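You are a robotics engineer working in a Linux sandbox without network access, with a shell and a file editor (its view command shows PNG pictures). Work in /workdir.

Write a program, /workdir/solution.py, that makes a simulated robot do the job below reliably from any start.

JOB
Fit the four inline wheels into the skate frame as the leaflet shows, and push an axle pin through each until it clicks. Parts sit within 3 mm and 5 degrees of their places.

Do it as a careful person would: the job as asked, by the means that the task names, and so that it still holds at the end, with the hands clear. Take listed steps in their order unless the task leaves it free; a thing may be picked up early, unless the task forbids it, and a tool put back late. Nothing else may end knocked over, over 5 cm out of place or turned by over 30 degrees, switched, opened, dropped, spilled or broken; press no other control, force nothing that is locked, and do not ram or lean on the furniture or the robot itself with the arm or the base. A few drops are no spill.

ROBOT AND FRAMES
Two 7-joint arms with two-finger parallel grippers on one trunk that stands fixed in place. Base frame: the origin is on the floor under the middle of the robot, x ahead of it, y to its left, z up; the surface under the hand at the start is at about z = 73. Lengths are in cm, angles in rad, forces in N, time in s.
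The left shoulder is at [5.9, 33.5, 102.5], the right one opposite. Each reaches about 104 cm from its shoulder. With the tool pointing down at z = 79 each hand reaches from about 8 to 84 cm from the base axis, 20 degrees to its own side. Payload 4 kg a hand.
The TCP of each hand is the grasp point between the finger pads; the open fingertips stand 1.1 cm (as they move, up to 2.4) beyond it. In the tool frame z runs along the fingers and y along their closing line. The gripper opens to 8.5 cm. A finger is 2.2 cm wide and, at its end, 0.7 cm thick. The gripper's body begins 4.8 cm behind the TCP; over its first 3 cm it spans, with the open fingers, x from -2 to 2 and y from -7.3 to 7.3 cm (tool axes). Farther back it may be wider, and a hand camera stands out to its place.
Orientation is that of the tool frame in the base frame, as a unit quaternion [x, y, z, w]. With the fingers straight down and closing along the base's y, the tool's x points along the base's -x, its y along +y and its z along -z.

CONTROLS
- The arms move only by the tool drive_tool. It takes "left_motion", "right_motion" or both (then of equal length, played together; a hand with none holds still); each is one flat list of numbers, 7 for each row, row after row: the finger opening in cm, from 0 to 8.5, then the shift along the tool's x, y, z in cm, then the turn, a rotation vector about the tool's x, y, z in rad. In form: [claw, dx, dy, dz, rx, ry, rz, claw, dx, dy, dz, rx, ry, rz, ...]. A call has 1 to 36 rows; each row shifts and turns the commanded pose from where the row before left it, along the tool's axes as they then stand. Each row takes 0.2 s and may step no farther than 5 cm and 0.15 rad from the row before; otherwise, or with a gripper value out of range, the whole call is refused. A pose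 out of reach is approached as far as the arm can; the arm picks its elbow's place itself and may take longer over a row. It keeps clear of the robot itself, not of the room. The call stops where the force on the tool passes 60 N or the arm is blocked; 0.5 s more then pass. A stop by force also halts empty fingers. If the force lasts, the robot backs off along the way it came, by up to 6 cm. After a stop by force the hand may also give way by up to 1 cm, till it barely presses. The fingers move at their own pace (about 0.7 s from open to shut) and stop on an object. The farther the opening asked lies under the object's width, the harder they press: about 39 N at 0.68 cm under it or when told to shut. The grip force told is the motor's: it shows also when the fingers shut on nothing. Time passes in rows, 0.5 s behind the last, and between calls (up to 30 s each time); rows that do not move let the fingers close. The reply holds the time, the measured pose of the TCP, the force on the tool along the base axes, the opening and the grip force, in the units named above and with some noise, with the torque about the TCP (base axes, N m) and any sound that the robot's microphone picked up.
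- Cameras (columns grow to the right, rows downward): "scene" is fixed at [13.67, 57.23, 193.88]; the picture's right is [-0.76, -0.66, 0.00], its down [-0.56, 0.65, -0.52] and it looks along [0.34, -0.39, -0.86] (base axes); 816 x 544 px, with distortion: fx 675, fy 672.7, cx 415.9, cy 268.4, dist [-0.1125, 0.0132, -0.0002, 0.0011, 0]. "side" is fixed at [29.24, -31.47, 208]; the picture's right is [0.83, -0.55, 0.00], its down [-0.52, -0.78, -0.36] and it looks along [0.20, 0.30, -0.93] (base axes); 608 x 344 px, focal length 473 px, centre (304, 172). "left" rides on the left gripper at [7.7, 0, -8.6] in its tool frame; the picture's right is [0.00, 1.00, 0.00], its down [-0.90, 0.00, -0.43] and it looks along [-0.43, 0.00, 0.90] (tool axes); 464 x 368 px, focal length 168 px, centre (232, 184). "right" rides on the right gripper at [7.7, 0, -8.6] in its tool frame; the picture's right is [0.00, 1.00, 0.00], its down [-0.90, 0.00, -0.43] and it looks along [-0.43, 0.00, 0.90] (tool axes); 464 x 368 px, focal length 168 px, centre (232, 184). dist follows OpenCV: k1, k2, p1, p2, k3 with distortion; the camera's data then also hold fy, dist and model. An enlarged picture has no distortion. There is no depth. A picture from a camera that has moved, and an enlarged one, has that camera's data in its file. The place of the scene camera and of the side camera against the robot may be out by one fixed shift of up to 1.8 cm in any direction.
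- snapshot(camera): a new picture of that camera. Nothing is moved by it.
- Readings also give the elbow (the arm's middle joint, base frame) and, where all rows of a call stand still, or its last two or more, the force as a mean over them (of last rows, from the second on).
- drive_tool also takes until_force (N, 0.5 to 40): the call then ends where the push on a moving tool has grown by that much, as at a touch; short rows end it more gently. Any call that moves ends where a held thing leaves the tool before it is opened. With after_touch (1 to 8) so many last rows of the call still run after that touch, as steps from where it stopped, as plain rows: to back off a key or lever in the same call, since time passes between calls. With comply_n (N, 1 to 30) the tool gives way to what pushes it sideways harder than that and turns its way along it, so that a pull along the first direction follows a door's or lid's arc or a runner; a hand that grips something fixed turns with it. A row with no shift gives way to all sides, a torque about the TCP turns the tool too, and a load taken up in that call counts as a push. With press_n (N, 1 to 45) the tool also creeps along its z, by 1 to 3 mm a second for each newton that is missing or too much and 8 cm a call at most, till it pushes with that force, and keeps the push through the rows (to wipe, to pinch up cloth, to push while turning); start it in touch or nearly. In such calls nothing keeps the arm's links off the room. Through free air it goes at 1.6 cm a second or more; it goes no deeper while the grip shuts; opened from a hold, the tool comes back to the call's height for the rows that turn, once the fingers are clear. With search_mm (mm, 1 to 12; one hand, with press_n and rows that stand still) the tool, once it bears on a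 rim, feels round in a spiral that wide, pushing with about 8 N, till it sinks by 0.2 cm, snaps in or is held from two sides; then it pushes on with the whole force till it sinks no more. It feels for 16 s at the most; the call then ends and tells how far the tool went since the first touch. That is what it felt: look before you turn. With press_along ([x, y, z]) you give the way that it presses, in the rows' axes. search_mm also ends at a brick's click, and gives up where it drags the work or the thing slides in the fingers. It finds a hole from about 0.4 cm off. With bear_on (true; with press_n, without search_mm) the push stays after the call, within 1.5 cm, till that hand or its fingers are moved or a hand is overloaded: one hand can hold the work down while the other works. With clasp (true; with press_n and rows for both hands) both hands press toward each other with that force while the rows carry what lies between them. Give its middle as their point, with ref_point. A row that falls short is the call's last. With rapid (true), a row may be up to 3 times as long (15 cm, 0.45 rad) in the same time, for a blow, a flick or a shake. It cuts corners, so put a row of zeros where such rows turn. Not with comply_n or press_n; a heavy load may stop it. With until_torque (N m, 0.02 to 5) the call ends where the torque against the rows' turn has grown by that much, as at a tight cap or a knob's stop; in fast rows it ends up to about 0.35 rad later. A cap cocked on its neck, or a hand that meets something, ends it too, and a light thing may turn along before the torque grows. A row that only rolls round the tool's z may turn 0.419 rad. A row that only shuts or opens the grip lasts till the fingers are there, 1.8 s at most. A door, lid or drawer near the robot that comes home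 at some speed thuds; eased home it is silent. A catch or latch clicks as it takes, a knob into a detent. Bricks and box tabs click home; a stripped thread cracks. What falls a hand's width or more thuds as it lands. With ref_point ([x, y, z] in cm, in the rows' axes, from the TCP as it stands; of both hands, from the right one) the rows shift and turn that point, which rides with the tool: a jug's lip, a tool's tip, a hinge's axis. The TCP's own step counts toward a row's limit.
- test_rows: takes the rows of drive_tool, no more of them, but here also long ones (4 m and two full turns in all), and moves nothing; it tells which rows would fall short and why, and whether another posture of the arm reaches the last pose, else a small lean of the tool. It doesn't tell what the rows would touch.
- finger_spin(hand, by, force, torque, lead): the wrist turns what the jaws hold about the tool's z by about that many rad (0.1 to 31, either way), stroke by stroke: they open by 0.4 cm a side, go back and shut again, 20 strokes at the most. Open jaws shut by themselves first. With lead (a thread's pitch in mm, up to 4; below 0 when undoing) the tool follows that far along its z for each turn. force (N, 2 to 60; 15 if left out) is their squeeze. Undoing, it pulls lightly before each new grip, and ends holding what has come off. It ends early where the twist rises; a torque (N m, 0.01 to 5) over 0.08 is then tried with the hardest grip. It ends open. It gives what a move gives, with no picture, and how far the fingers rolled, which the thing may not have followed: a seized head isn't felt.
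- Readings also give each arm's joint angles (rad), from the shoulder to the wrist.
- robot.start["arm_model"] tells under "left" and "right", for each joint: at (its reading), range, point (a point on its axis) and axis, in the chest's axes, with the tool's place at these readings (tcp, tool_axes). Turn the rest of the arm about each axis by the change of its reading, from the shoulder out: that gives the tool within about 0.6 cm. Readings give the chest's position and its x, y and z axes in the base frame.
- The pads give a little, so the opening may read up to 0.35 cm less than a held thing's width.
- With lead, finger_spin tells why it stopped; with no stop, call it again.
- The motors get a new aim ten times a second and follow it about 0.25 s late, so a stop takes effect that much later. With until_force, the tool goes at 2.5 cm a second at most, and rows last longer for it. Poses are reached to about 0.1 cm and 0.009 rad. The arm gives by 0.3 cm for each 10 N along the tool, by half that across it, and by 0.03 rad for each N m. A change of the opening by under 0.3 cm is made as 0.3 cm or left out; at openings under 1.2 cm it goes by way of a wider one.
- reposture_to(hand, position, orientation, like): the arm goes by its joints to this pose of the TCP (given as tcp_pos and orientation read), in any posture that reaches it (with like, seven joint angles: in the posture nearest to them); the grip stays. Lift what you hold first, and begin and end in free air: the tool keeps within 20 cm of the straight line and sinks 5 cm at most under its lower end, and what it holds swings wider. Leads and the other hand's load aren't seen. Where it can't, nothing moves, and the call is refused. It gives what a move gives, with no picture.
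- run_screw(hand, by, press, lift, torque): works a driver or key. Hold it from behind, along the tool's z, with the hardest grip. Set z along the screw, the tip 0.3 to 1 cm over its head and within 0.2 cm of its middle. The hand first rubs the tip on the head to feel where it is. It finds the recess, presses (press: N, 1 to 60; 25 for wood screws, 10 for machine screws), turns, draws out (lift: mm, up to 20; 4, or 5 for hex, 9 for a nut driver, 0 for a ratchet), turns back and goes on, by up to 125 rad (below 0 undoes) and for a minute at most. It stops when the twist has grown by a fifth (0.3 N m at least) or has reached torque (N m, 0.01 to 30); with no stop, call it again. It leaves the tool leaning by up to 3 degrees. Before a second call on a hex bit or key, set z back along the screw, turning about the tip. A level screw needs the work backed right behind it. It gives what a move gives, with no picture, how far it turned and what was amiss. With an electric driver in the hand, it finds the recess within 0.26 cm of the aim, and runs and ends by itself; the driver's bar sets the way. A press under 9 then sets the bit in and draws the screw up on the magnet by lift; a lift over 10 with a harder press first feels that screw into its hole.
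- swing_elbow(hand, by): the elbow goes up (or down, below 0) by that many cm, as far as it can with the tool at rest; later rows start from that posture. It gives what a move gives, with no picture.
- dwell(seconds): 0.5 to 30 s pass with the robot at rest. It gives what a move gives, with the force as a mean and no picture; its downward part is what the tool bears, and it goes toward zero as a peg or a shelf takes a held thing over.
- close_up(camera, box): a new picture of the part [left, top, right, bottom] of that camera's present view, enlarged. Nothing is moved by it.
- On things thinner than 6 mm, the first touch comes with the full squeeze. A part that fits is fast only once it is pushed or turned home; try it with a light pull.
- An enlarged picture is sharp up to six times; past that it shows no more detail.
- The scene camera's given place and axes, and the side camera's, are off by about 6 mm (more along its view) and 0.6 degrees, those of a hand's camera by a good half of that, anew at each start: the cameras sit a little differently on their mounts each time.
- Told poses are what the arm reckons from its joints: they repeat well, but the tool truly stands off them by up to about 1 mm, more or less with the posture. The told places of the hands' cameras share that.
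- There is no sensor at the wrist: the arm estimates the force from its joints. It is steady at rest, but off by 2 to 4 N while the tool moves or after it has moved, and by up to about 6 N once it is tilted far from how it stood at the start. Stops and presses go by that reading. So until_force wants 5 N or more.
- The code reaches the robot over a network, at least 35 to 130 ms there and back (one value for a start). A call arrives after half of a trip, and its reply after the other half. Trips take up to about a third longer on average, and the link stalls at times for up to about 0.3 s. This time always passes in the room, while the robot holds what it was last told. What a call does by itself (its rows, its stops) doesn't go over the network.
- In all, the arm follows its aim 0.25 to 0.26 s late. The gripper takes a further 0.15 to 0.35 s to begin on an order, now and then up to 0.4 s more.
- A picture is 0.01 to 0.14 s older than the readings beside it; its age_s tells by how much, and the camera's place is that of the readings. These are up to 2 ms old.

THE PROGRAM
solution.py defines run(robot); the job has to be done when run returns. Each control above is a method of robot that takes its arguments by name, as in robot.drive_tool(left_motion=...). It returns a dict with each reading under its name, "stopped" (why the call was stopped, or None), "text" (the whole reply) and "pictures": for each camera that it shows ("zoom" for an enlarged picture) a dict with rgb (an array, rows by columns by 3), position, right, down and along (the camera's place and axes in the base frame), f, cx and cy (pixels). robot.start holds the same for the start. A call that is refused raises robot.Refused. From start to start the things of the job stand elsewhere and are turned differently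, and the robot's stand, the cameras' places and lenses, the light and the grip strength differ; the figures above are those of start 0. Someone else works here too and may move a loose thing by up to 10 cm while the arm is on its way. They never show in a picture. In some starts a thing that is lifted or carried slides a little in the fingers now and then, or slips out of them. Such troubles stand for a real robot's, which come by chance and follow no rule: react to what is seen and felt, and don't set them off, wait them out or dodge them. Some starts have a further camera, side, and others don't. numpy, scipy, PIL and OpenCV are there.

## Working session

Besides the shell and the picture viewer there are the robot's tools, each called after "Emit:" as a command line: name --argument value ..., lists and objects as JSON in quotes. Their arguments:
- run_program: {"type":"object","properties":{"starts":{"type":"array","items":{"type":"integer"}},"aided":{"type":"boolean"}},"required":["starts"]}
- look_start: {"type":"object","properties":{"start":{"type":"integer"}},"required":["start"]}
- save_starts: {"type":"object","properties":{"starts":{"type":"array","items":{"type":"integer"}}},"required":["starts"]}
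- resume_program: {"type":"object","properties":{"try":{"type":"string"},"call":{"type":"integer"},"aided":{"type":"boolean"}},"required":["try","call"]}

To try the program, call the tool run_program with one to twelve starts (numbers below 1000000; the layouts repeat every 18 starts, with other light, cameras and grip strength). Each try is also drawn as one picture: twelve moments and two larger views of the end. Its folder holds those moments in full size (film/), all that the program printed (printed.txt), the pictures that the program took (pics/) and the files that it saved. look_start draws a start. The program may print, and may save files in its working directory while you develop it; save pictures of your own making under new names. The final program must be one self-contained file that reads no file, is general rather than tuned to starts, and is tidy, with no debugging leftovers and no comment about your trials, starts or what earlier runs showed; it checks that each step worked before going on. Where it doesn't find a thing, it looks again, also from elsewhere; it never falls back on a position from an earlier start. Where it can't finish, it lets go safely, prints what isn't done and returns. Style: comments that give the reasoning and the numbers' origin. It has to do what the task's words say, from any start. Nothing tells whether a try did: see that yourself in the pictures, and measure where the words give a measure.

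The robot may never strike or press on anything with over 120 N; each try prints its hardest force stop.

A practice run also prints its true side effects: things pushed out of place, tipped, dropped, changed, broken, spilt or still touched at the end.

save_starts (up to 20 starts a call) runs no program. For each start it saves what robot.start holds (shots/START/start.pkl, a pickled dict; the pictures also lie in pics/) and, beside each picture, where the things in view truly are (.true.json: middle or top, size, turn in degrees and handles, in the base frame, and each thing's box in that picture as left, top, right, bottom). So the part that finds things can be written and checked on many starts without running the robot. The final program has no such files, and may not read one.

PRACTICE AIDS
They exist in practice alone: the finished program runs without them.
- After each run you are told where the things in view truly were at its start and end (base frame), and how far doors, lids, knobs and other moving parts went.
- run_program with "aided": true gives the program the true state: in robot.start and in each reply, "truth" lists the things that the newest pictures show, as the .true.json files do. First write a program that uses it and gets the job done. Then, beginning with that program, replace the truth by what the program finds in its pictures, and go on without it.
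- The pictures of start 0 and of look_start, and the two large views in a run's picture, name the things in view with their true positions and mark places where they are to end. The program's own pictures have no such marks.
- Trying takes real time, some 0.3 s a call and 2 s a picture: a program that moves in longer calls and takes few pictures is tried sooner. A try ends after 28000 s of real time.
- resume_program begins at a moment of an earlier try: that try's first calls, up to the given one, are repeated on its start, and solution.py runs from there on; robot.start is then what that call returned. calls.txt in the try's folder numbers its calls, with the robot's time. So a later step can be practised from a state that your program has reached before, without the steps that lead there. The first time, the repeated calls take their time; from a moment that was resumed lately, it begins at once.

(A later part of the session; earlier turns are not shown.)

```bash
cd /workdir && cat src/2_vision.py src/3_finders.py
```

```text
# ---------------------------------------------------------------- pictures

# Where a hand camera nominally sits, in tool axes; its own axes are right, down and along.
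MOUNT = Pose([7.69, 0.0, -8.6], np.array([[0, 1, 0], [-0.9028, 0, -0.4301], [-0.4301, 0, 0.9028]]).T)
HAND_PICTURE, HAND_FOCUS = np.array([464, 368]), 168.0
# Ranges of hue in degrees and of saturation, once the table's wood is balanced to WOOD. Wood and
# orange share a hue and differ by saturation (about 0.4 against 0.8).
COLOURS = {"blue": (212, 245, 0.2, 1), "teal": (150, 200, 0.35, 1), "orange": (12, 34, 0.64, 1),
           "red": (-20, 12, 0.45, 1), "wood": (22, 48, 0.2, 0.64)}
WOOD = np.array([175.0, 147.0, 108.0])


def sample(image, uv):
    """Reads an image at pixel places (any shape, ending in 2); pixel centres lie at halves."""
    values = cv2.remap(image, np.float32(uv - 0.5).reshape(-1, uv.shape[-2], 2), None,
                       cv2.INTER_LINEAR, borderMode=cv2.BORDER_REPLICATE)
    return values.reshape(uv.shape[:-1] + image.shape[2:])


class View:
    """A picture, free of distortion, with the camera that took it and the solids known to be in its way."""

    def __init__(self, picture, pose=None, gains=1.0, blinds=()):
        rgb = np.float32(picture["rgb"] * gains)
        self.f, self.centre = picture["f"], np.array([picture["cx"], picture["cy"]])
        if "dist" in picture:
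            lens, square = (np.array([[self.f, 0, picture["cx"]], [0, fy, picture["cy"]], [0, 0, 1]])
                            for fy in (picture["fy"], self.f))
            rgb = cv2.undistort(rgb, lens, np.array(picture["dist"]), None, square)
        self.rgb = cv2.GaussianBlur(rgb, (0, 0), 0.6)
        self.size = np.array(rgb.shape[1::-1])
        self.pose = pose or Pose(picture["position"], np.array([picture[k] for k in ("right", "down", "along")]).T)
        self.blinds, self.masks = list(blinds), {}

    def project(self, points):
        d = self.pose.local(points)
        return self.centre + self.f * d[..., :2] / np.maximum(d[..., 2:], 1.0)

    def on_level(self, uv, z):
        rays = np.c_[(uv - self.centre) / self.f, np.ones(len(uv))] @ self.pose.R.T
        return self.pose.p + rays * ((z - self.pose.p[2]) / np.minimum(rays[:, 2:], -0.05))

    def inside(self, uv):
        return ((uv > 3) & (uv < self.size - 3)).all(-1)

    def mask(self, colour):
        if colour not in self.masks:
            low, high, least, most = COLOURS[colour]
            hue, saturation, value = cv2.split(cv2.cvtColor(self.rgb, cv2.COLOR_RGB2HSV))
            self.masks[colour] = np.float32(((hue - low) % 360 < high - low) & (value > 25)
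                                            & (saturation > least) & (saturation <= most))
        return self.masks[colour]

    def shadow(self, solids):
        """The pixels that convex solids cover, with a margin of 3 pixels."""
        covered = np.zeros(self.size[::-1], np.float32)
        for points in solids:
            cv2.fillConvexPoly(covered, cv2.convexHull(np.int32(self.project(points))), 1)
        return cv2.dilate(covered, np.ones((7, 7)))

    def sees(self, points, past=()):
        """Which points are neither behind the hand nor behind the given solids."""
        return sample(self.shadow([*self.blinds, *past]), self.project(points)) < 0.5

    def share(self, colour, points, past=()):
        """The share of those points that can be seen at which the picture has that colour."""
        uv = self.project(points)
        values = sample(self.mask(colour), uv)[self.inside(uv) & self.sees(points, past)]
        return values.sum() / max(len(values), 1)

    def patches(self, colour, z, leaflet):
        """Patches of a colour, laid onto the level z, as (points, area in cm2), the largest first.

        The leaflet's print and the pads' reflections show the same colours and are left out.
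        """
        mask = self.mask(colour) * (1 - self.shadow([*self.blinds, leaflet.world(SHEET)]))
        bridge = 1 + int(0.3 * self.f / (self.pose.p[2] - z))        # a highlight splits a patch by 0.3 cm
        labels = cv2.connectedComponents(cv2.dilate(np.uint8(mask), np.ones((bridge, bridge))))[1] * (mask > 0)
        found = []
        for k, area in enumerate(ndimage.find_objects(labels), 1):
            uv = np.argwhere(labels[area] == k)[:, ::-1] + [area[1].start + 0.5, area[0].start + 0.5]
            points = self.on_level(uv, z)
            depth = self.pose.local(points)[:, 2]
            if len(uv) > 5 and np.hypot(*points.mean(0)[:2]) < 100:       # farther off is the room, not the work
                found.append((points, (depth ** 3).sum() / self.f ** 2 / (self.pose.p[2] - z)))
        return sorted(found, key=lambda patch: -patch[1])


def white_balance(picture):
    """Gains that take the table's wood, the bulk of what lies ahead of the hands, to a standard colour."""
    view = View(picture)
    uv = view.project(box(np.arange(48, 78), np.arange(-40, 41), [TABLE]))
    wood = sample(view.rgb, uv)[view.inside(uv) & (sample(view.mask("wood"), uv) > 0.9)]
    return WOOD / np.median(wood, axis=0) if len(wood) > 100 else 1.0


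def outline(uv, count):
    """Evenly spaced spots on the convex hull of uv: a function that picks them, and outward normals."""
    first = cv2.convexHull(np.float32(uv), returnPoints=False)[:, 0]
    second = np.roll(first, -1)
    side = uv[second] - uv[first]
    length = np.linalg.norm(side, axis=1) + 1e-9
    spots = (np.arange(count) + 0.5) / count * length.sum()
    k = np.searchsorted(np.cumsum(length), spots)
    share = ((np.cumsum(length)[k] - spots) / length[k])[:, None]
    return (lambda p: p[first[k]] * share + p[second[k]] * (1 - share)), side[k, ::-1] * [1, -1] / length[k, None]


def find_edges(view, uv, normals, colour, reach, fringe):
    """How far along each normal the best edge lies, and whether there is one.

    A colour's edge must have that colour `fringe` pixels inside and not outside (a glossy rim looks
    grey); a "dark" edge brightens outward; any other name takes any edge.
    """
    t = np.arange(-reach - fringe, reach + fringe + 0.1, 0.5)
    line = uv[:, None] + t[:, None] * normals[:, None]
    aside = normals[:, None, ::-1] * [1, -1]
    profile = sum(sample(view.rgb, line + k * aside) for k in (-1, 0, 1)) / 3
    slope = 2 * ndimage.gaussian_filter1d(profile, 1.2, axis=1, order=1, mode="nearest")
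    strength = np.maximum(slope.mean(2), 0) if colour == "dark" else np.sqrt((slope ** 2).mean(2))
    score = strength * np.exp(-0.5 * (t / (reach + 1)) ** 2)
    if colour in COLOURS:
        within = sample(view.mask(colour), line)
        if colour == "blue":        # glare and screws rob the foot of its colour; there the wood outside it will do
            within -= sample(view.mask("wood"), line)
        score *= np.roll(within, 2 * fringe, 1) - np.roll(within, -2 * fringe, 1) > 0.5
    score *= (strength >= np.roll(strength, 1, 1)) & (strength > np.roll(strength, -1, 1)) & (abs(t) <= reach)
    k = np.clip(score.argmax(1), 1, len(t) - 2)
    a, b, c = (strength[np.arange(len(k)), k + j] for j in (-1, 0, 1))
    # A slope under 2.5 grey levels a pixel is grain.
    return t[k] + 0.25 * (a - c) / np.minimum(a - 2 * b + c, -1e-9), score.max(1) > 2.5


def fit(views, solids, start, spread, capture):
    """Moves convex solids until their outlines lie on the pictures' edges.

    solids(view, x) lists, for the parameters x, each solid's points, its colour, the number of spots
    to use and a test for spots that can be seen (None for all). `spread` is the doubt about `start`.
    Edges are sought within `capture` cm at first and ever closer. Returns x and, for each solid, how
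    many spots found their edge and how many could be seen.
    """
    start, spread = np.array(start, float), np.array(spread, float)
    x = start.copy()
    for reach_cm in [*np.geomspace(capture, 0.06, 7), 0.06]:
        slopes, errors, widths, counts = [], [], [], []
        for view in views:
            variants = [solids(view, x + nudge) for nudge in [0 * x, *np.diag(spread * 1e-3)]]
            for (points, colour, count, shown), *nudged in zip(*variants):
                pick, normals = outline(view.project(points), count)
                uv = view.project(pick(points))
                use = view.inside(uv) & (shown(pick(points)) if shown else True)
                scale = view.f / distance(points.mean(0), view.pose.p)
                reach = np.ceil(max(2.5, reach_cm * scale))
                offset, found = find_edges(view, uv, normals, colour, reach, max(3, round(0.12 * scale)))
                found &= use
                slopes.append(np.array([((view.project(pick(other[0])) - uv) * normals).sum(1)[found]
                                        for other in nudged]).T * 1e3)
                errors.append(offset[found])
                widths.append(np.full(found.sum(), reach / 3))
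                counts.append([(abs(offset[found]) < max(1.5, 0.06 * scale)).sum(), use.sum()])
        slope, error, width = map(np.concatenate, (slopes, errors, widths))
        step = np.zeros(len(x))
        for _ in range(8):      # least squares, reweighted so that stray edges count for little
            weighted = slope.T * 2 / (width ** 2 + (error - slope @ step) ** 2)
            step = np.linalg.solve(weighted @ slope + np.eye(len(x)), weighted @ error + (start - x) / spread)
        x += step * spread
    return x, np.array(counts)


def support(counts, least=40):
    """The share of an outline that found its edge; fewer than `least` spots prove little."""
    hits, seen = counts.sum(0)
    return hits / max(seen, least)


# ---------------------------------------------------------------- finding things

def calibrate(pictures, opening):
    """A hand camera's true place in tool axes, from the outlines of the hand's own pads, and its support.

    The told place is off by some 3 mm, more than a pin's tip forgives.
    """
    def mount(x):
        return Pose(MOUNT.world(x[:3]), MOUNT.R @ turn(x[3:]))

    def solids(view, x):
        def against_room(points):       # elsewhere a pad lies against the finger's own links
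            across, _, along = mount(x).world(MOUNT.local(points)).T
            return (along > fingertip(opening) - 1) | ((across < -1) & (along > fingertip(opening) - 3.5))
        return [(MOUNT.world(mount(x).local(pad(opening, side))), "dark", 120, against_room) for side in (-1, 1)]

    x, counts = fit([View(p, MOUNT) for p in pictures], solids, np.zeros(6), [0.3] * 3 + [0.006] * 3, 0.8)
    return mount(x), min(support(counts[k::2]) for k in (0, 1))


def find_leaflet(views):
    """The pose that best has paper just inside the sheet's rim and table just outside it, and its score."""
    across, up = np.linspace(-20, 20, 15), np.linspace(1, 29, 15)
    inner = np.r_[box([0], across, [1]), box([0], (-20, 20), up)]
    outer = np.r_[box([-1.3], across, [-0.7]), box([0], (-23, 23), up / 2)]     # higher up there is floor behind it
    papers = []
    for view in views:      # paper is bright and a quarter bluer than wood; what is hidden counts for nothing
        red, green, blue = cv2.split(view.rgb / WOOD)
        paper = np.float32(((blue > 1.25 * red) & (green > 0.7)) - 0.5) * (1 - view.shadow(view.blinds))
        papers.append(cv2.GaussianBlur(np.pad(paper[1:-1, 1:-1], 1), (0, 0), 1.5))

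    def best(xs, ys, yaws):
        feet, axes = box(xs, ys, [TABLE]), [part_axes(yaw, -SHEET_LEAN) for yaw in yaws]
        scores = np.array([sum(sign * sample(paper, view.project(feet[:, None] + rim @ R.T)).mean(1)
                               for view, paper in zip(views, papers) for sign, rim in ((1, inner), (-1, outer)))
                           for R in axes])
        i, j = np.unravel_index(scores.argmax(), scores.shape)
        return Pose(feet[j], axes[i]), scores.max()

    rough, _ = best(np.arange(65, 110, 1.0), np.arange(-36, 37, 2.0), np.arange(-0.66, 0.67, 0.06))
    fine = np.linspace(-1, 1, 9)
    return best(rough.p[0] + 1.5 * fine, rough.p[1] + 3 * fine, rough.yaw + 0.08 * fine)


def fit_frame(view, guess, capture, open_holes=()):
    """Fits the blue foot and, in a slanting view, the rings on the near wall. Returns (pose, support).

    The foot's long sides would also fit a frame that has slid lengthwise, so its ends are judged apart,
    or the rings where the ends are hidden. Wood where the foot or the channel should be rules a fit out.
    """
    _, aside, above = guess.local(view.pose.p)
    holes = open_holes if abs(aside) - WALL > 0.3 * above else ()
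    tyres = cv2.dilate(view.mask("orange") + view.mask("teal"), np.ones((5, 5)))      # a fallen wheel may hide an edge

    def solids(view, x):
        frame = Pose(x[:3], part_axes(x[3]))

        def shown(points, at_ends):
            return (view.sees(points, [frame.world(CHANNEL)]) & (sample(tyres, view.project(points)) < 0.5)
                    & ((abs(frame.local(points)[:, 0]) > 11.99) == at_ends))
        return ([(frame.world(PLATE), "blue", 240, lambda points: shown(points, False)),
                 (frame.world(PLATE), "blue", 400, lambda points: shown(points, True))]
                + [(frame.world(RING + [hole, np.sign(aside) * WALL, 0]), "dark", 32, view.sees) for hole in holes])

    x, counts = fit([view], solids, [*guess.p[:2], HOLE_Z, guess.yaw], [1, 1, 0.05, 0.1], capture)
    frame = Pose(x[:3], part_axes(x[3]))
    lengthwise = counts[1:2] if counts[1, 1] >= 10 else counts[1:]
    along = np.arange(-11.7, 12, 0.6)
    foot = view.share("wood", frame.world(box(along, np.arange(-4.2, 4.3, 0.4), PLATE[-1:, 2])), [frame.world(CHANNEL)])
    mouth = view.share("wood", frame.world(box(along, (-0.8, 0, 0.8), [WALL_TOP])))
    return frame, min(support(counts[:1], 15), support(lengthwise, 5)) * (foot < 0.1 and mouth < 0.6)


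def find_frame(view, leaflet):
    """The frame, up to a half turn, or None.

    A blue patch may be only a strip of the foot, so each of its corners is tried as the foot's corner.
    """
    fits = []
    for points, area in view.patches("blue", TABLE + 0.8, leaflet)[:3]:
        middle, (length, width), angle = cv2.minAreaRect(np.float32(points[:, :2]))
        yaw = np.radians(angle) + (width > length) * np.pi / 2
        spare = (np.ptp(PLATE, axis=0)[:2] - sorted((length, width), reverse=True)) / 2
        if area > 15 and spare.min() > -2:
            patch = Pose([*middle, HOLE_Z], part_axes(yaw))
            fits += [fit_frame(view, Pose(patch.world(corner), patch.R), 1.2)
                     for corner in box(*((-s, s) if s > 0.7 else (0,) for s in spare), [0])]
    frame, share = max(fits, key=lambda found: found[1], default=(None, 0))
    return frame if share > 0.62 else None


def label_contrast(view, frame):
    """How much more fine print the +y wall shows at its middle, where the size label is, than beside it."""
    along, z = np.meshgrid(np.arange(-3.4, 3.41, 0.05), np.arange(-0.3, 0.31, 0.05) - 2.8)
    wall = frame.world(np.stack([along, np.full_like(z, WALL), z], -1))
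    grey = np.log(sample(view.rgb, view.project(wall)).mean(2) + 5)
    fine = ndimage.gaussian_filter(grey, 1) - ndimage.gaussian_filter(grey, (1, 6))
    return fine[abs(along) < 1.2].std() / (fine[abs(along) > 1.6].std() + 0.002)


def fit_part(views, base, guess, looks, spread, capture):
    """Fits a round part whose pose is given in the axes of `base`. Returns (pose, counts).

    looks(view, pose) lists its solids as fit wants them; `spread` is the doubt about its x, y, z, yaw and rise.
    """
    def pose(x):
        return Pose(x[:3], guess.R @ part_axes(*x[3:]))

    x, counts = fit(views, lambda view, x: looks(view, base.carry(pose(x))), [*guess.p, 0, 0], spread, capture)
    return pose(x), counts


def near_seal(view, wheel, size=1.0):
    """The seal that faces the camera."""
    return wheel.world(SEAL * [np.sign(wheel.local(view.pose.p)[0]), size, size])


def fit_wheel(views, colour, base, guess, spread, capture, frame=None):
    """The tyre's outline gives the wheel's place; seen face on, only its seal tells how it leans."""
    def looks(view, wheel):
        def shown(points):
            return view.sees(points) & (~hidden(view.pose.p, points, frame, WALLS) if frame else True)

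        facing = abs(unit(wheel.local(view.pose.p))[0]) > 0.4
        return [(wheel.world(WHEEL), colour, 160, shown),
                (near_seal(view, wheel), "red", 40, lambda points: shown(points) & facing)]

    wheel, counts = fit_part(views, base, guess, looks, spread, capture)
    return wheel, support(counts)


def fit_pin(views, base, guess, spread, capture):
    """Only the head counts toward the support: the bright shaft's edges come and go with the light."""
    def looks(view, pin):
        return [(pin.world(HEAD), "red", 90, None),
                (pin.world(SHAFT), "any", 60, lambda points: view.sees(points, [pin.world(HEAD)]))]

    pin, counts = fit_part(views, base, guess, looks, spread, capture)
    return pin, support(counts[::2])


def fit_ring(view, frame, hole, pin):
    """The middle of a hole's black ring, seen past the pin before it, and its support."""
    def solids(view, x):
        return [(frame.world(RING + x), "dark", 60, lambda points: view.sees(points, [pin.world(SHAFT)]))]

    x, counts = fit([view], solids, [hole, WALL, 0], [0.3, 0.07, 0.1], 0.35)
    return frame.world(x), support(counts, 25)


class Blob:
    """The convex outline of a patch in its picture, and the point of its level that lies behind its middle."""

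    def __init__(self, view, points):
        self.view, self.hull = view, cv2.convexHull(np.float32(view.project(points)))
        moments = cv2.moments(self.hull)
        self.area = moments["m00"] + 1e-9
        self.middle = view.on_level(np.array([[moments["m10"], moments["m01"]]]) / self.area, points[0, 2])[0]

    def overlap(self, solid):
        shape = cv2.convexHull(np.float32(self.view.project(solid)))
        common = cv2.intersectConvexConvex(self.hull, shape)[0]
        return common / (self.area + cv2.contourArea(shape) - common)


def find_blobs(view, kind, z, leaflet):
    """Patches that could be a pin's head (2 cm2 from above) or a wheel of that colour (14 to 38 cm2), if partly hidden."""
    colour, least, most = ("red", 0.6, 6) if kind == "pin" else (kind, 5, 90)
    return [Blob(view, points) for points, area in view.patches(colour, z, leaflet) if least < area < most]


def find_wheels(view, colour, leaflet):
    """The wheels of a colour that stand in their holders."""
    wheels = []
    for blob in find_blobs(view, colour, WHEEL_Z, leaflet):
        guess = max((Pose(blob.middle, part_axes(yaw)) for yaw in np.arange(0, np.pi, 0.1)),
                    key=lambda wheel: blob.overlap(wheel.world(WHEEL)))
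        wheel, share = fit_wheel([view], colour, BASE, guess, [1, 1, 0.05, 0.1, 0.01], 0.8)
        if share > 0.55:
            wheels.append(wheel)
    return wheels


def shaft_yaw(views, head, rise):
    """The way in which a shaft leaves a head: bare steel has more blue in it than board or wood beside it."""
    yaws = np.arange(0, 2 * np.pi, 0.04)
    strip = box(np.arange(1.6, 3.5, 0.1), np.arange(-0.7, 0.71, 0.1), [0])
    strips = np.array([head + strip @ part_axes(yaw, rise).T for yaw in yaws])
    blue = sum(sample(view.rgb[..., 2].copy(), view.project(strips)) for view in views).reshape(len(yaws), -1, 15)
    ridge = blue[..., 4:11].mean(2) - np.maximum(blue[..., :3].mean(2), blue[..., -3:].mean(2))
    return yaws[ndimage.gaussian_filter1d(np.percentile(ridge, 30, axis=1), 1.5, mode="wrap").argmax()]


def pin_about(head, yaw, rise):
    """The pose of a pin from the middle of its head."""
    return Pose(head + 0.6 * part_axes(yaw, rise)[:, 0], part_axes(yaw, rise))


def find_pins(view, leaflet):
    """The pins that lie on their rests."""
    fits = [fit_pin([view], BASE, pin_about(blob.middle, shaft_yaw([view], blob.middle, 0), 0),
                    [0.5, 0.5, 0.05, 0.05, 0.01], 0.4) for blob in find_blobs(view, "pin", PIN_Z, leaflet)]
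    return [pin for pin, share in fits if share > 0.5]


def match_blobs(views, kind, place, leaflet):
    """The patches, one of each view, that show the same thing near a place, and where their rays meet."""
    def meeting(blobs):
        across = [np.eye(3) - np.outer(ray, ray) for ray in (unit(blob.middle - blob.view.pose.p) for blob in blobs)]
        point = np.linalg.solve(sum(across), sum(a @ blob.middle for a, blob in zip(across, blobs)))
        miss = sum(np.linalg.norm(a @ (point - blob.middle)) for a, blob in zip(across, blobs))
        return 4 * miss + distance(point, place) + 10 * max(0, TABLE - point[2]), blobs, point

    pairs = itertools.product(*(find_blobs(view, kind, place[2], leaflet) for view in views))
    return min(map(meeting, pairs), key=lambda match: match[0], default=(0, None, None))[1:]


def locate_wheel(blobs, middle, colour, frame):
    """A wheel's pose, however it lies, and its support. One in a slot shows too little to be guessed from its outline."""
    def likeness(wheel):
        return sum(blob.overlap(wheel.world(WHEEL)) + 0.2 * blob.view.share("red", near_seal(blob.view, wheel, 0.8))
                   for blob in blobs)

    guesses = [Pose(middle, part_axes(yaw, rise)) for rise in np.arange(0, 1.6, 0.26)
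               for yaw in np.arange(0, 2 * np.pi, 0.26 / np.cos(rise))]
    guesses = sorted(guesses, key=likeness)[-3:] + [slot(frame, hole) for hole in SLOTS
                                                    if distance(slot(frame, hole).p, middle) < 5]
    views = [blob.view for blob in blobs]
    return max((fit_wheel(views, colour, BASE, guess, [1, 1, 1, 0.2, 0.2], 1.0, frame) for guess in guesses),
               key=lambda found: found[1])


def locate_pin(blobs, middle):
    """A pin's pose and its support. On a flat surface its shaft dips by 0.14 rad; on an edge, by more or less."""
    views = [blob.view for blob in blobs]
    return max((fit_pin(views, BASE, pin_about(middle, shaft_yaw(views, middle, rise), rise),
                        [0.5, 0.5, 0.5, 0.1, 0.15], 0.4) for rise in (-0.5, -0.14, 0.3)), key=lambda found: found[1])
```

```bash
cd /workdir && cat src/4_arm.py src/5_grips.py
```

```text
# ---------------------------------------------------------------- one arm

class Arm:
    """An arm with its hand camera. Rows shift the commanded pose, so that pose is kept as `aim`."""

    def __init__(self, robot, name):
        self.robot, self.name = robot, name
        model = robot.start["arm_model"][name]
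        self.shoulder = np.add(robot.start["chest position"], model["point"][1])
        self.side = np.sign(self.shoulder[1])
        self.sense = np.sign(np.dot(model["axis"][6], np.array(model["tool_axes"])[:, 2]))
        self.mount, self.gains, self.sounds = MOUNT, 1.0, ""
        self.load = None        # the Grip with which the fingers hold a part
        self.read(robot.start)
        self.aim, self.claw = self.pose, OPEN

    def read(self, reply):
        own = {key.split("_", 1)[-1]: value for key, value in reply.items() if key.startswith(self.name + "_")}
        self.pose = Pose(own["tcp_pos"], Rot.from_quat(own["orientation"]).as_matrix())
        self.opening = own["opening"]
        self.twist = np.pi - self.sense * own["joint angles"][6]
        self.sounds += str(reply.get("heard", ""))
        return reply

    def posture(self, pose):
        """With the elbow up: the span from shoulder to wrist, and the last joint's twist, from 0 to 2 pi."""
        wrist = pose.world([0, 0, -WRIST_TO_TCP]) - self.shoulder
        span, line = np.linalg.norm(wrist), unit(wrist)
        along = min((span ** 2 + UPPER_ARM ** 2 - FOREARM ** 2) / (2 * span), UPPER_ARM)
        elbow = along * line + np.sqrt(UPPER_ARM ** 2 - along ** 2) * unit(UP - line * line[2])
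        x, y, _ = (wrist - elbow) @ pose.R
        return span, np.arctan2(-y, -x) % (2 * np.pi)

    def windings(self, goals):
        """Ways round from goal to goal, as lists of yaw changes, those that spare the last joint first.

        That joint stops 3.05 rad from its middle; a swing of the elbow can add some 0.8 rad.
        """
        ways = [(0.0, self.twist + wrap(self.posture(self.aim)[1] - self.twist), [])]
        for a, b in zip([self.aim, *goals], goals):
            short = wrap(b.lean_and_yaw()[1] - a.lean_and_yaw()[1])
            change = short + wrap(self.posture(b)[1] - self.posture(a)[1] - short)
            laps = (0, -2 * np.pi, 2 * np.pi) if min(a.p[2], b.p[2]) > CLEAR_Z - 0.5 else (0,)
            ways = [(cost + abs(short + lap) + 20 * max(0, abs(twist + change + lap - np.pi) - 2.9),
                     twist + change + lap, spins + [short + lap])
                    for cost, twist, spins in ways for lap in laps if abs(twist + change + lap - np.pi) < 3.9]
        return [spins for _, _, spins in sorted(ways)]

    def rows(self, poses, claws=None):
        flat = []
        for a, b, claw in zip([self.aim, *poses], poses, claws or itertools.repeat(self.claw)):
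            flat += [claw, *a.local(b.p), *Rot.from_matrix(a.R.T @ b.R).as_rotvec()]
        return {f"{self.name}_motion": [float(value) for value in flat]}

    def plan(self, goals):
        """The yaw changes with which the arm reaches all the goals in turn, or None."""
        for spins in self.windings(goals)[:2]:
            path = [pose for leg in zip([self.aim, *goals], goals, spins) for pose in between(*leg, 15, 0.5)]
            if f"{self.name} hand would fall short" not in self.robot.test_rows(**self.rows(path)):
                return spins
        return None

    def drive(self, poses, claws=None, **options):
        """Plays poses as rows. Returns why the move ended early, or None."""
        for k in range(0, len(poses), 36):
            batch = poses[k:k + 36]
            stopped = self.read(self.robot.drive_tool(**self.rows(batch, claws), **options))["stopped"]
            self.aim = self.pose if stopped else batch[-1]
            if self.load and self.opening < 0.6:
                self.load = None
                self.robot.dwell(seconds=2)      # for the part to come to rest
                raise Trouble(f"the part has slipped out of the {self.name} hand")
            if stopped:
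                return stopped
        return None

    def follow(self, path):
        """Moves through free air and comes to rest, so that a picture fits the readings."""
        stopped = self.drive(path + path[-1:] * 2)
        if stopped or distance(self.pose.p, path[-1].p) > 0.7:
            self.aim = self.pose
            raise Trouble(f"the {self.name} hand did not arrive: {stopped or 'it fell short'}")

    def spin_to(self, goal):
        return wrap(goal.lean_and_yaw()[1] - self.aim.lean_and_yaw()[1])

    def move(self, goal, step=2.0):
        """A short, straight move."""
        self.follow(between(self.aim, goal, self.spin_to(goal), step, 0.13))

    def settle(self, goal):
        """A short move, made again from the measured pose while that is a millimetre or a degree off."""
        for _ in range(3):
            self.move(goal, 1.0)
            if distance(self.pose.p, goal.p) < 0.1 and Rot.from_matrix(self.pose.R.T @ goal.R).magnitude() < 0.017:
                return
            self.aim = self.pose

    def creep(self, goal, force):
        """A slow, straight move that ends at a touch. Returns how far short of the goal it ended."""
        path = between(self.aim, goal, self.spin_to(goal), 0.35, 0.02)
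        self.drive(path + path[-1:], until_force=force)
        return distance(self.pose.p, goal.p)

    def grip(self, opening):
        self.claw = opening
        self.drive([self.aim] * 2)

    def release(self, opening):
        self.load = None
        self.grip(opening)

    def lifted(self, pose):
        """That pose, raised if need be till the hand and its load clear all the parts."""
        lowest = (HAND_BALLS[:, :3] @ pose.R[2] - HAND_BALLS[:, 3]).min()
        if self.load:
            lowest = min(lowest, (self.load.outline() @ pose.R[2]).min())
        return pose.at_height(max(pose.p[2], CLEAR_Z, CEILING - lowest))

    def rise(self):
        if self.lifted(self.aim).p[2] > self.aim.p[2] + 0.3:
            self.move(self.lifted(self.aim))

    def cruise(self, goal, spin):
        self.follow([self.lifted(pose) for pose in between(self.aim, goal, spin, 3.0, 0.13)])

    def travel(self, place, pitch=0.0, yaw=None):
        """Goes to a place high over the table; without a yaw, in the one that leaves the wrist as it is."""
        self.rise()
        goals = [Pose(place, tool_axes(a, pitch)) for a in (np.arange(0, 6.2, 0.3) if yaw is None else [yaw])]
        goal = min(goals, key=lambda pose: abs(self.posture(pose)[1] - np.clip(self.twist, 0.6, 5.7)))
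        spins = self.plan([goal])
        if spins is None:
            raise Trouble(f"the {self.name} hand cannot get to {np.round(place)}")
        self.cruise(goal, spins[0])

    def park(self):
        """Beside the trunk, out of the other arm's way."""
        place = np.array([35, 50 * self.side, 102])
        if distance(self.aim.p, place) > 2:
            self.travel(place)

    def picture(self, points=None):
        """A picture of the hand camera, enlarged round the given points, up to the six times that stay sharp."""
        if points is None:
            return self.robot.snapshot(camera=self.name)["pictures"][self.name]
        d = self.pose.carry(self.mount).local(points)
        uv = (HAND_PICTURE / 2 + HAND_FOCUS * d[:, :2] / np.maximum(d[:, 2:], 1)).clip(0, HAND_PICTURE)
        size = HAND_PICTURE * np.clip(((np.ptp(uv, axis=0) + 20) / HAND_PICTURE).max(), 1 / 6, 0.95)
        corner = np.clip((uv.min(0) + uv.max(0) - size) / 2, 0, HAND_PICTURE - size)
        reply = self.robot.close_up(camera=self.name, box=[float(value) for value in (*corner, *(corner + size))])
        return reply["pictures"]["zoom"]

    def look(self, points=None):
        picture = self.picture(points)
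        blinds = gripper(self.opening) + ([self.load.outline()] if self.load else [])
        return View(picture, self.pose.carry(self.mount), self.gains, [self.pose.world(solid) for solid in blinds])

    def calibrate(self, places):
        """Pictures the open pads from here and from those places, until both stand out all round.

        Only the pads stay dark in the brightest of several pictures; dark things behind them drop out.
        """
        pictures = {}
        for place in [None, *places]:
            if place:
                self.travel(place, OVERVIEW_PITCH, 0.0)
            for side in (-1, 1):
                new = self.picture(self.pose.world(pad(OPEN, side)))
                pictures[side] = {**new, "rgb": np.maximum(new["rgb"], pictures.get(side, new)["rgb"])}
            if place:
                mount, share = calibrate(pictures.values(), self.opening)
                if share > 0.85:
                    break
        self.mount = mount




# ---------------------------------------------------------------- ways to hold things

TILTS = np.radians(np.arange(-40, 41, 4))       # the far end of the table is reached only with a leaning hand
EITHER_WAY = list(itertools.product((0, np.pi), TILTS))
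# Parts as they are mostly held, in tool axes. The fingertips reach to a wheel's middle, so that it can
# slide a little and stay. A pin's head is taken from behind the rails of its rest, its tip in the camera's view.
HELD_WHEEL = Pose([0, 0, 2.3], tool_axes(np.pi / 2).T)
HELD_PIN = Pose([-1.15, 0, 1.2], tool_axes(0).T)


@dataclass
class Grip:
    """A way to take a part."""
    tool: Pose
    held: Pose          # the part in tool axes, once the fingers have shut
    shape: np.ndarray
    width: float        # of the part between the pads
    opening: float      # of the fingers as they come down
    price: float        # how awkward it is, in radians of lean

    def outline(self):
        return self.held.world(self.shape)


def laying(place, yaw, held, roll):
    """The tool pose that has a held part at a place, its axis level along the yaw; it may roll about that axis."""
    return holding(part_axes(yaw) @ turn([roll, 0, 0]) @ held.R.T, held.p, place)


def reaching_round(point, axes, width, aside, below):
    """The tool pose whose pads, shut to a width, have the point `aside` from their middle and end `below` under it."""
    lowest = min((pad(width, side) @ axes[2]).min() for side in (-1, 1))
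    return holding(axes, np.array([aside, 0, (lowest + below - aside * axes[2, 0]) / axes[2, 2]]), point)


def face_grips(wheel):
    """Closing on the faces of a wheel that leans by up to 0.6 rad, the fingers set it upright on its lowest point.

    The shallower grip is for a wheel that has to be drawn out of a wrong slot.
    """
    if abs(wheel.rise) > 0.62:
        return []
    upright = Pose(wheel.p + 2.2 * (UP - part_axes(wheel.yaw, wheel.rise)[:, 2]), part_axes(wheel.yaw))
    opening = round(min(OPEN, 5 + 8.8 * abs(wheel.R[2, 0])), 1)
    grips = []
    for (flip, tilt), less in itertools.product(EITHER_WAY, (0, 1.5)):
        tool = laying(upright.p, upright.yaw + flip, HELD_WHEEL.shifted([0, 0, less]), tilt)
        grips.append(Grip(tool, tool.relative(upright), WHEEL, WHEEL_WIDTH, opening, 0.4 * less))
    return grips


def tyre_grips(wheel):
    """A wheel that lies is taken across its tyre, with the pads 0.2 cm off the table.

    To stand it up the hand has to turn by a right angle, so the more it leans now, the less it leans over the slot.
    """
    grips = []
    for yaw, pitch in itertools.product(wheel.yaw + np.arange(24) * np.pi / 12, np.radians(np.arange(-45, 46, 10))):
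        axes = tool_axes(yaw, pitch)
        to_camera, across, along = wheel.R[:, 0] @ axes
        if abs(across) < 0.1:
            lean = np.arcsin(abs(along))
            camera_low = max(0, lean - 1) if to_camera * along < 0 else 0
            tool = reaching_round(wheel.p, axes, 2 * WHEEL_RADIUS, 0.35 * np.sin(pitch), WHEEL_WIDTH / 2 - 0.2)
            grips.append(Grip(tool, tool.relative(wheel), WHEEL, 2 * WHEEL_RADIUS, OPEN, 1 + 2 * lean + 2 * camera_low))
    return grips


def pin_grips(pin):
    """By its head: deep on its rest, and with the pads 0.1 cm off the ground where it lies on something flat.

    With the pin level, the hand must not lean over the frame by more than 0.3 rad nor its camera hang too low.
    """
    grips = []
    for pitch, roll, opening in itertools.product((-0.2, 0, 0.2, 0.4, 0.6), (-0.2, -0.1, 0, 0.1, 0.2), (3.6, 2.6)):
        if -0.3 < pitch - pin.rise < 0.8:
            for aside, below in ((-0.55, 1.25), (0.75 * np.sin(pitch) - 0.2, HEAD_WIDTH / 2 - 0.1)):
                tool = reaching_round(pin.world([-0.6, 0, 0]), tool_axes(pin.yaw, pitch, roll), HEAD_WIDTH, aside, below)
                price = 0.5 * abs(pitch - pin.rise) + abs(roll) + 0.15 * (3.6 - opening) + 0.6 * (1.25 - below)
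                grips.append(Grip(tool, tool.relative(pin), HEAD, HEAD_WIDTH, opening, price))
    return grips


def pinch_grip(frame, hole, opening, flip, tilt):
    """The tool pose with one pad on the far wall and the other facing the pin's head.

    The pin's tip has to come 0.2 cm out of the far wall. So the hand rolls a little: the near
    fingertip is level with the pin's axis, and the far one bears on the wall 0.5 cm above it.
    """
    axes = tool_axes(frame.yaw + flip, tilt) @ turn([0.11 * np.cos(flip), 0, 0])
    return holding(axes, np.array([0, 0, fingertip(opening) + 0.25]), frame.world([hole, opening / 2 - WALL, 0]))
```

```bash
cd /workdir && sed -n 1,300p src/6_job.py
```

```text
# ---------------------------------------------------------------- the job

# The leaflet's steps 2 and 3: orange wheels into the end slots, then teal ones between them.
COLOUR_AT = {SLOTS[0]: "orange", SLOTS[3]: "orange", SLOTS[1]: "teal", SLOTS[2]: "teal"}
EASY_TILT = 0.45
STAND_OFF = 0.9             # of a pin's tip from the wall, for the last look
FREE_DEPTH = 2.05           # a pin slides in this far before its lock begins to resist
TRIES = 12


def on_board(parts, stand, board):
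    """What loose parts stand in, as poses with their boxes, and the board under them if all four are known."""
    fixtures = [(part, stand) for part in parts]
    if len(parts) == 4:
        fixtures.append((Pose(np.mean([part.p for part in parts], axis=0), parts[0].R), board))
    return fixtures


class Job:
    def __init__(self, robot):
        self.robot = robot
        self.arms = self.left, self.right = Arm(robot, "left"), Arm(robot, "right")
        self.leaflet = self.frame = self.bare = None
        self.loose = {"orange": [], "teal": [], "pin": []}      # where the loose parts were last seen
        self.fixtures, self.failed_grips = [], []
        self.wheels_in, self.pins_in, self.pins_home = [], [], []       # by their holes

    # ---- reaching

    def gaps(self, points, frame, holes):
        """How far points lie from the table and all that stands on it, with the frame there and wheels at those holes."""
        boxes = [(frame, WALLS), (frame, PLATE), (self.leaflet, SHEET), *self.fixtures]
        wheels = self.loose["orange"] + self.loose["teal"] + [slot(frame, hole) for hole in holes]
        return np.min([points[:, 2] - TABLE, *(gaps_to_box(points, *thing) for thing in boxes),
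                       *(gaps_to_wheel(points, wheel) for wheel in wheels)], axis=0)

    def hand_room(self, tool, frame, holes):
        return (self.gaps(tool.world(HAND_BALLS[:, :3]), frame, holes) - HAND_BALLS[:, 3]).min()

    def finger_room(self, tool, *openings):
        points = np.concatenate([finger_points(opening) for opening in openings])
        return self.gaps(tool.world(points), self.frame, self.wheels_in).min()

    def make_way_for(self, arm):
        for other in self.arms:
            if other is not arm:
                other.park()
        arm.rise()

    def approach(self, arm, poses_for, styles, drawback=lambda *style: 0):
        """Picks the easiest style in which poses_for(*style) can be reached, and hovers over its first pose."""
        def route(style):
            poses = poses_for(*style)
            return [arm.lifted(poses[0]), *poses]

        def cost(style):
            poses = route(style)
            spans, twists = np.transpose([arm.posture(pose) for pose in poses])
            if spans.max() > FULL_SPAN - 0.8:
                return np.inf
            room = min(self.hand_room(pose, self.frame, self.wheels_in) for pose in poses)
            # In radians of lean: a nearly straight arm is soft, and a wrist near its stop has no play.
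            return (np.linalg.norm(poses[1].lean_and_yaw()[0]) + 0.06 * max(0, spans.max() - 69)
                    + max(0, abs(twists - np.pi).max() - 2.7) + 0.015 * abs(twists[0] - arm.twist)
                    + 0.1 * max(0, 2.5 - room) + drawback(*style)) if room > 0.5 else np.inf

        self.make_way_for(arm)
        for price, style in sorted(((cost(style), style) for style in styles), key=lambda option: option[0])[:12]:
            spins = arm.plan(route(style)) if price < np.inf else None
            if spins:
                arm.cruise(route(style)[0], spins[0])
                return style
        raise OutOfReach(f"the {arm.name} hand finds no way to its goal")

    def over_frame(self, arm, poses_for, styles):
        """Like approach, for poses that go by the frame, which is looked at from there."""
        for _ in range(3):
            style = self.approach(arm, poses_for, styles)
            if self.see_frame(arm) < 1.5:
                return style
        raise Trouble("the frame is not where it was seen")

    # ---- looking about

    def overviews(self, arm):
        """Wide views: from where the hand is, then from several places over the table."""
        self.make_way_for(arm)
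        yield arm.look()
        for x, y in ((55, 24), (56, 2), (52, 44), (50, -16), (64, 22)):
            arm.travel([x, y * arm.side, 104], OVERVIEW_PITCH, 0.0)
            yield arm.look()

    def survey(self):
        """Calibrates the hand cameras and finds the leaflet, the frame, the parts and the bare table."""
        views = []
        for arm in self.arms:
            arm.calibrate([[55, y * arm.side, 104] for y in (24, 32, 18)])
            arm.gains = white_balance(arm.picture())
            views.append(arm.look())
        scene = self.robot.snapshot(camera="scene")["pictures"]["scene"]
        self.leaflet, _ = find_leaflet([*views, View(scene, gains=white_balance(scene))])
        self.bare = np.any([(sample(view.mask("wood"), view.project(TABLE_MAP)) > 0.5)
                            & view.inside(view.project(TABLE_MAP)) & view.sees(TABLE_MAP) for view in views], axis=0)
        for colour in ("orange", "teal"):
            self.loose[colour] = find_wheels(views[0], colour, self.leaflet)[:2]
        wheels = self.loose["orange"] + self.loose["teal"]
        # A wide view shows the red heads; which way the shafts point takes an enlarged one.
        heads = [blob.middle + 4 * CUBE for blob in find_blobs(views[1], "pin", PIN_Z, self.leaflet)
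                 if all(distance(blob.middle, wheel.p) > 5 for wheel in wheels)]
        self.loose["pin"] = find_pins(self.right.look(np.concatenate(heads)), self.leaflet)[:4] if heads else []
        self.fixtures = on_board(wheels, HOLDER, WHEEL_BOARD) + on_board(self.loose["pin"], REST, PIN_BOARD)
        self.frame = self.frame_in(itertools.chain(views, self.overviews(self.left)))

    def frame_in(self, views):
        for view in views:
            frame = find_frame(view, self.leaflet)
            if frame:
                return frame
        raise Trouble("the frame is out of sight")

    def see_frame(self, arm):
        """Takes the frame's pose from a new picture. Returns how far its holes are from where they were."""
        before = self.frame
        view = arm.look(before.world(np.r_[PLATE, CHANNEL]))
        frame, share = fit_frame(view, before, 0.6, [hole for hole in SLOTS if hole not in self.pins_in])
        if share < 0.62:
            frame = self.frame_in(self.overviews(arm))
            # It has been pushed, not turned about, so its label still faces the same way.
            self.frame = Pose(frame.p, part_axes(before.yaw + wrap(2 * (frame.yaw - before.yaw)) / 2))
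            return np.inf
        self.frame = frame
        holes = box(SLOTS, [0], [0])
        return distance(frame.world(holes), before.world(holes)).max()

    def find_label(self):
        """Turns the frame's axes so that +y is the side with the size label.

        The print is legible only from 40 degrees or more off the vertical. A labelled wall's contrast
        is about 3 or more, a plain one's about 1 or less.
        """
        def side(flip):
            return Pose(self.frame.p, part_axes(self.frame.yaw + flip))

        def vantage(flip, out):
            return [Pose(side(flip).world([0, out, CLEAR_Z - HOLE_Z]), tool_axes(side(flip).yaw - np.pi / 2))]

        contrasts = {}
        for arm in (self.left, self.right, self.left):
            styles = [(flip, out) for flip in (0, np.pi) if flip not in contrasts for out in (15, 17)]
            if not styles:
                break
            try:
                flip, _ = self.over_frame(arm, vantage, styles)
            except OutOfReach:
                continue
            view = arm.look(side(flip).world(box((-4, 4), [WALL], (-4, -2))))
            contrasts[flip] = label_contrast(view, side(flip))
            if not 1.2 < contrasts[flip] < 2.4:
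                break
        if not contrasts:
            raise Trouble("neither wall of the frame can be seen from the side")
        self.frame = side(max((0, np.pi), key=lambda flip: contrasts.get(flip, 1.7)))

    # ---- finding parts that have fallen or been moved

    def known(self, kind):
        """The outlines of the parts of a kind that are accounted for, loose or fitted."""
        if kind == "pin":
            return ([pin.world(1.2 * HEAD) for pin in self.loose[kind]]
                    + [self.frame.world(box((hole - 1, hole + 1), (WALL, WALL + 1.5), (-1, 1))) for hole in self.pins_in])
        fitted = [slot(self.frame, hole) for hole in self.wheels_in if COLOUR_AT[hole] == kind]
        return [wheel.world(1.1 * WHEEL) for wheel in self.loose[kind] + fitted]

    def search(self, arm, kind):
        """Looks about until all the parts of a kind are accounted for, or there is nowhere left to look."""
        def complete():
            return len(self.known(kind)) >= (4 if kind == "pin" else 2)

        if complete():
            return
        self.see_frame(arm)
        tried = []
        for view in self.overviews(arm):
            view.blinds += self.known(kind)
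            places = [blob.middle for blob in find_blobs(view, kind, TABLE + 2, self.leaflet)]
            for place in sorted(places, key=lambda place: distance(place, self.frame.p)):
                if all(distance(place, other) > 1.5 for other in tried):
                    tried.append(place)
                    with contextlib.suppress(OutOfReach):
                        self.examine(arm, kind, place)
                    if complete():
                        return

    def two_views(self, arm, place):
        """Enlarged views of a place from well apart, with the frame as little in the way as may be."""
        def vantage(yaw, tilt):
            return [holding(tool_axes(yaw, tilt), np.array([2, 0, 15]), place)]

        def drawback(*style):
            eye = vantage(*style)[0].world(MOUNT.p)
            return (hidden(eye, place + box((-2, 0, 2), (-2, 0, 2), [-1]), self.frame, CHANNEL).mean()
                    + 2 * any(distance(eye, view.pose.p) < 9 for view in views))

        views = []
        for _ in range(2):
            self.approach(arm, vantage, itertools.product(np.arange(0, 6.2, 0.4), (-0.5, -0.25, 0, 0.25, 0.5)), drawback)
            views.append(arm.look(place + 5.5 * CUBE))
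        return views

    def examine(self, arm, kind, place):
        """Notes a part near that place, if there is one: as fitted if it is in its place, else as the next to take."""
        views = self.two_views(arm, place)
        for view in views:
            view.blinds += self.known(kind)
        blobs, middle = match_blobs(views, kind, place, self.leaflet)
        if not blobs:
            return
        if kind == "pin":
            part, share = locate_pin(blobs, middle)
            along, out, up = self.frame.local(middle)
            holes = [hole for hole in SLOTS if np.hypot(along - hole, up) < 0.7 and 0 < out < WALL + SHAFT_LENGTH]
        else:
            part, share = locate_wheel(blobs, middle, kind, self.frame)
            holes = [hole for hole in SLOTS if COLOUR_AT[hole] == kind and share > 0.5
                     and distance(slot(self.frame, hole).p, part.p) < 0.4]
        fitted = self.pins_in if kind == "pin" else self.wheels_in
        if holes:
            fitted += [hole for hole in holes if hole not in fitted]
        elif share > 0.5 and part.p[2] > TABLE:
            self.loose[kind].insert(0, part)

    # ---- moving the frame within reach

    def strain(self, frame):
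        """The greatest lean of a hand that the remaining work would need with the frame there."""
        ways = -np.sin(TILTS)[:, None] * frame.R[:, 0] + np.cos(TILTS)[:, None] * UP
        needs = [(self.left, [hole, 0, CEILING + WHEEL_RADIUS - HOLE_Z], HELD_WHEEL.p[2])
                 for hole in SLOTS if hole not in self.wheels_in]
        needs += [(self.right, [hole, out, CLEAR_Z - HELD_PIN.p[2] - HOLE_Z], HELD_PIN.p[2])
                  for hole in SLOTS if hole not in self.pins_home for out in (0, 7)]
        worst = 0.0
        for arm, place, lever in needs:      # each cm that even the best lean leaves wanting counts as 0.5 rad
            spans = distance(frame.world(place) + (lever + WRIST_TO_TCP) * ways, arm.shoulder)
            worst = max(worst, (abs(TILTS) + 0.5 * np.maximum(0, spans - (FULL_SPAN - 2))).min())
        return worst

    def crowding(self, frame):
        """By how many cm the right hand would lack room, at the end holes or at the loose pins."""
        tools = [laying(frame.world([hole, WALL + SHAFT_LENGTH + STAND_OFF, 0]), frame.yaw - np.pi / 2, HELD_PIN, 0)
                 for hole in (SLOTS[0], SLOTS[3])]
        tools += [laying(pin.p, pin.yaw, HELD_PIN, 0) for pin in self.loose["pin"]]
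        return max(0, 1.5 - min(self.hand_room(tool, frame, SLOTS) for tool in tools))

    def better_place(self):
        """The least shift and turn of the frame over bare table that makes the work easy, or None."""
        def trouble(frame):
            return 40 * max(0, self.strain(frame) - 0.8 * EASY_TILT) + 4 * self.crowding(frame)

        if self.strain(self.frame) < EASY_TILT and self.crowding(self.frame) < 0.7:
            return None
        self.bare |= (abs(self.frame.local(TABLE_MAP)[..., :2]) < (15, 6.5)).all(-1)
        free = ndimage.binary_erosion(ndimage.binary_closing(self.bare))
        for part in itertools.chain(*self.loose.values()):
            free &= distance(TABLE_MAP[..., :2], part.p[:2]) > 4
        foot = box(np.linspace(-13, 13, 14), np.linspace(-5, 5, 6), [0])
        options = []
        for dx, dy, spin in box(np.arange(-12, 12.1, 1.5), np.arange(-12, 12.1, 1.5), np.arange(-0.45, 0.46, 0.15)):
            way = [Pose(self.frame.p + s * np.array([dx, dy, 0]), part_axes(self.frame.yaw + s * spin)) for s in (0.5, 1)]
            cells = np.concatenate([frame.world(foot) for frame in way]) - TABLE_MAP[0, 0]
            if ndimage.map_coordinates(free, cells.T[:2], order=0).all():
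                options.append((trouble(way[1]) + 0.4 * np.hypot(dx, dy) + 3 * abs(spin), way[1]))
        price, place = min(options, key=lambda option: option[0], default=(np.inf, None))
        return place if price < trouble(self.frame) - 0.5 else None

    def make_room(self):
        """Slides the frame nearer if the hands could not work on it where it stands."""
        place = self.better_place()
        if not place:
            return
        arm = min((arm for arm in self.arms if not arm.load), key=lambda arm: distance(arm.shoulder, self.frame.p))

        def grips(flip, tilt):
            # Drawn up by 1.3 cm, the soft arm takes most of the frame's weight, so it slides without tipping.
            start, end = (holding(tool_axes(frame.yaw + flip, tilt), np.array([0, 0, 0.4]), frame.p)
                          for frame in (self.frame, place))
            return [start, start.shifted(1.3 * UP), end.shifted(1.3 * UP), end]

        arm.claw = 6.5
        start, *slide = grips(*self.over_frame(arm, grips, EITHER_WAY))
        arm.move(arm.lifted(start))
        if arm.creep(start, 9) > 0.6:
            raise Trouble("the fingers met something on their way round the frame")
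        arm.grip(0)
        if abs(arm.opening - 2 * WALL) < 0.4:
            for goal in slide:
                if arm.drive(between(arm.aim, goal, arm.spin_to(goal), 0.4, 0.03) + [goal]):
                    break
        arm.grip(6.5)
```

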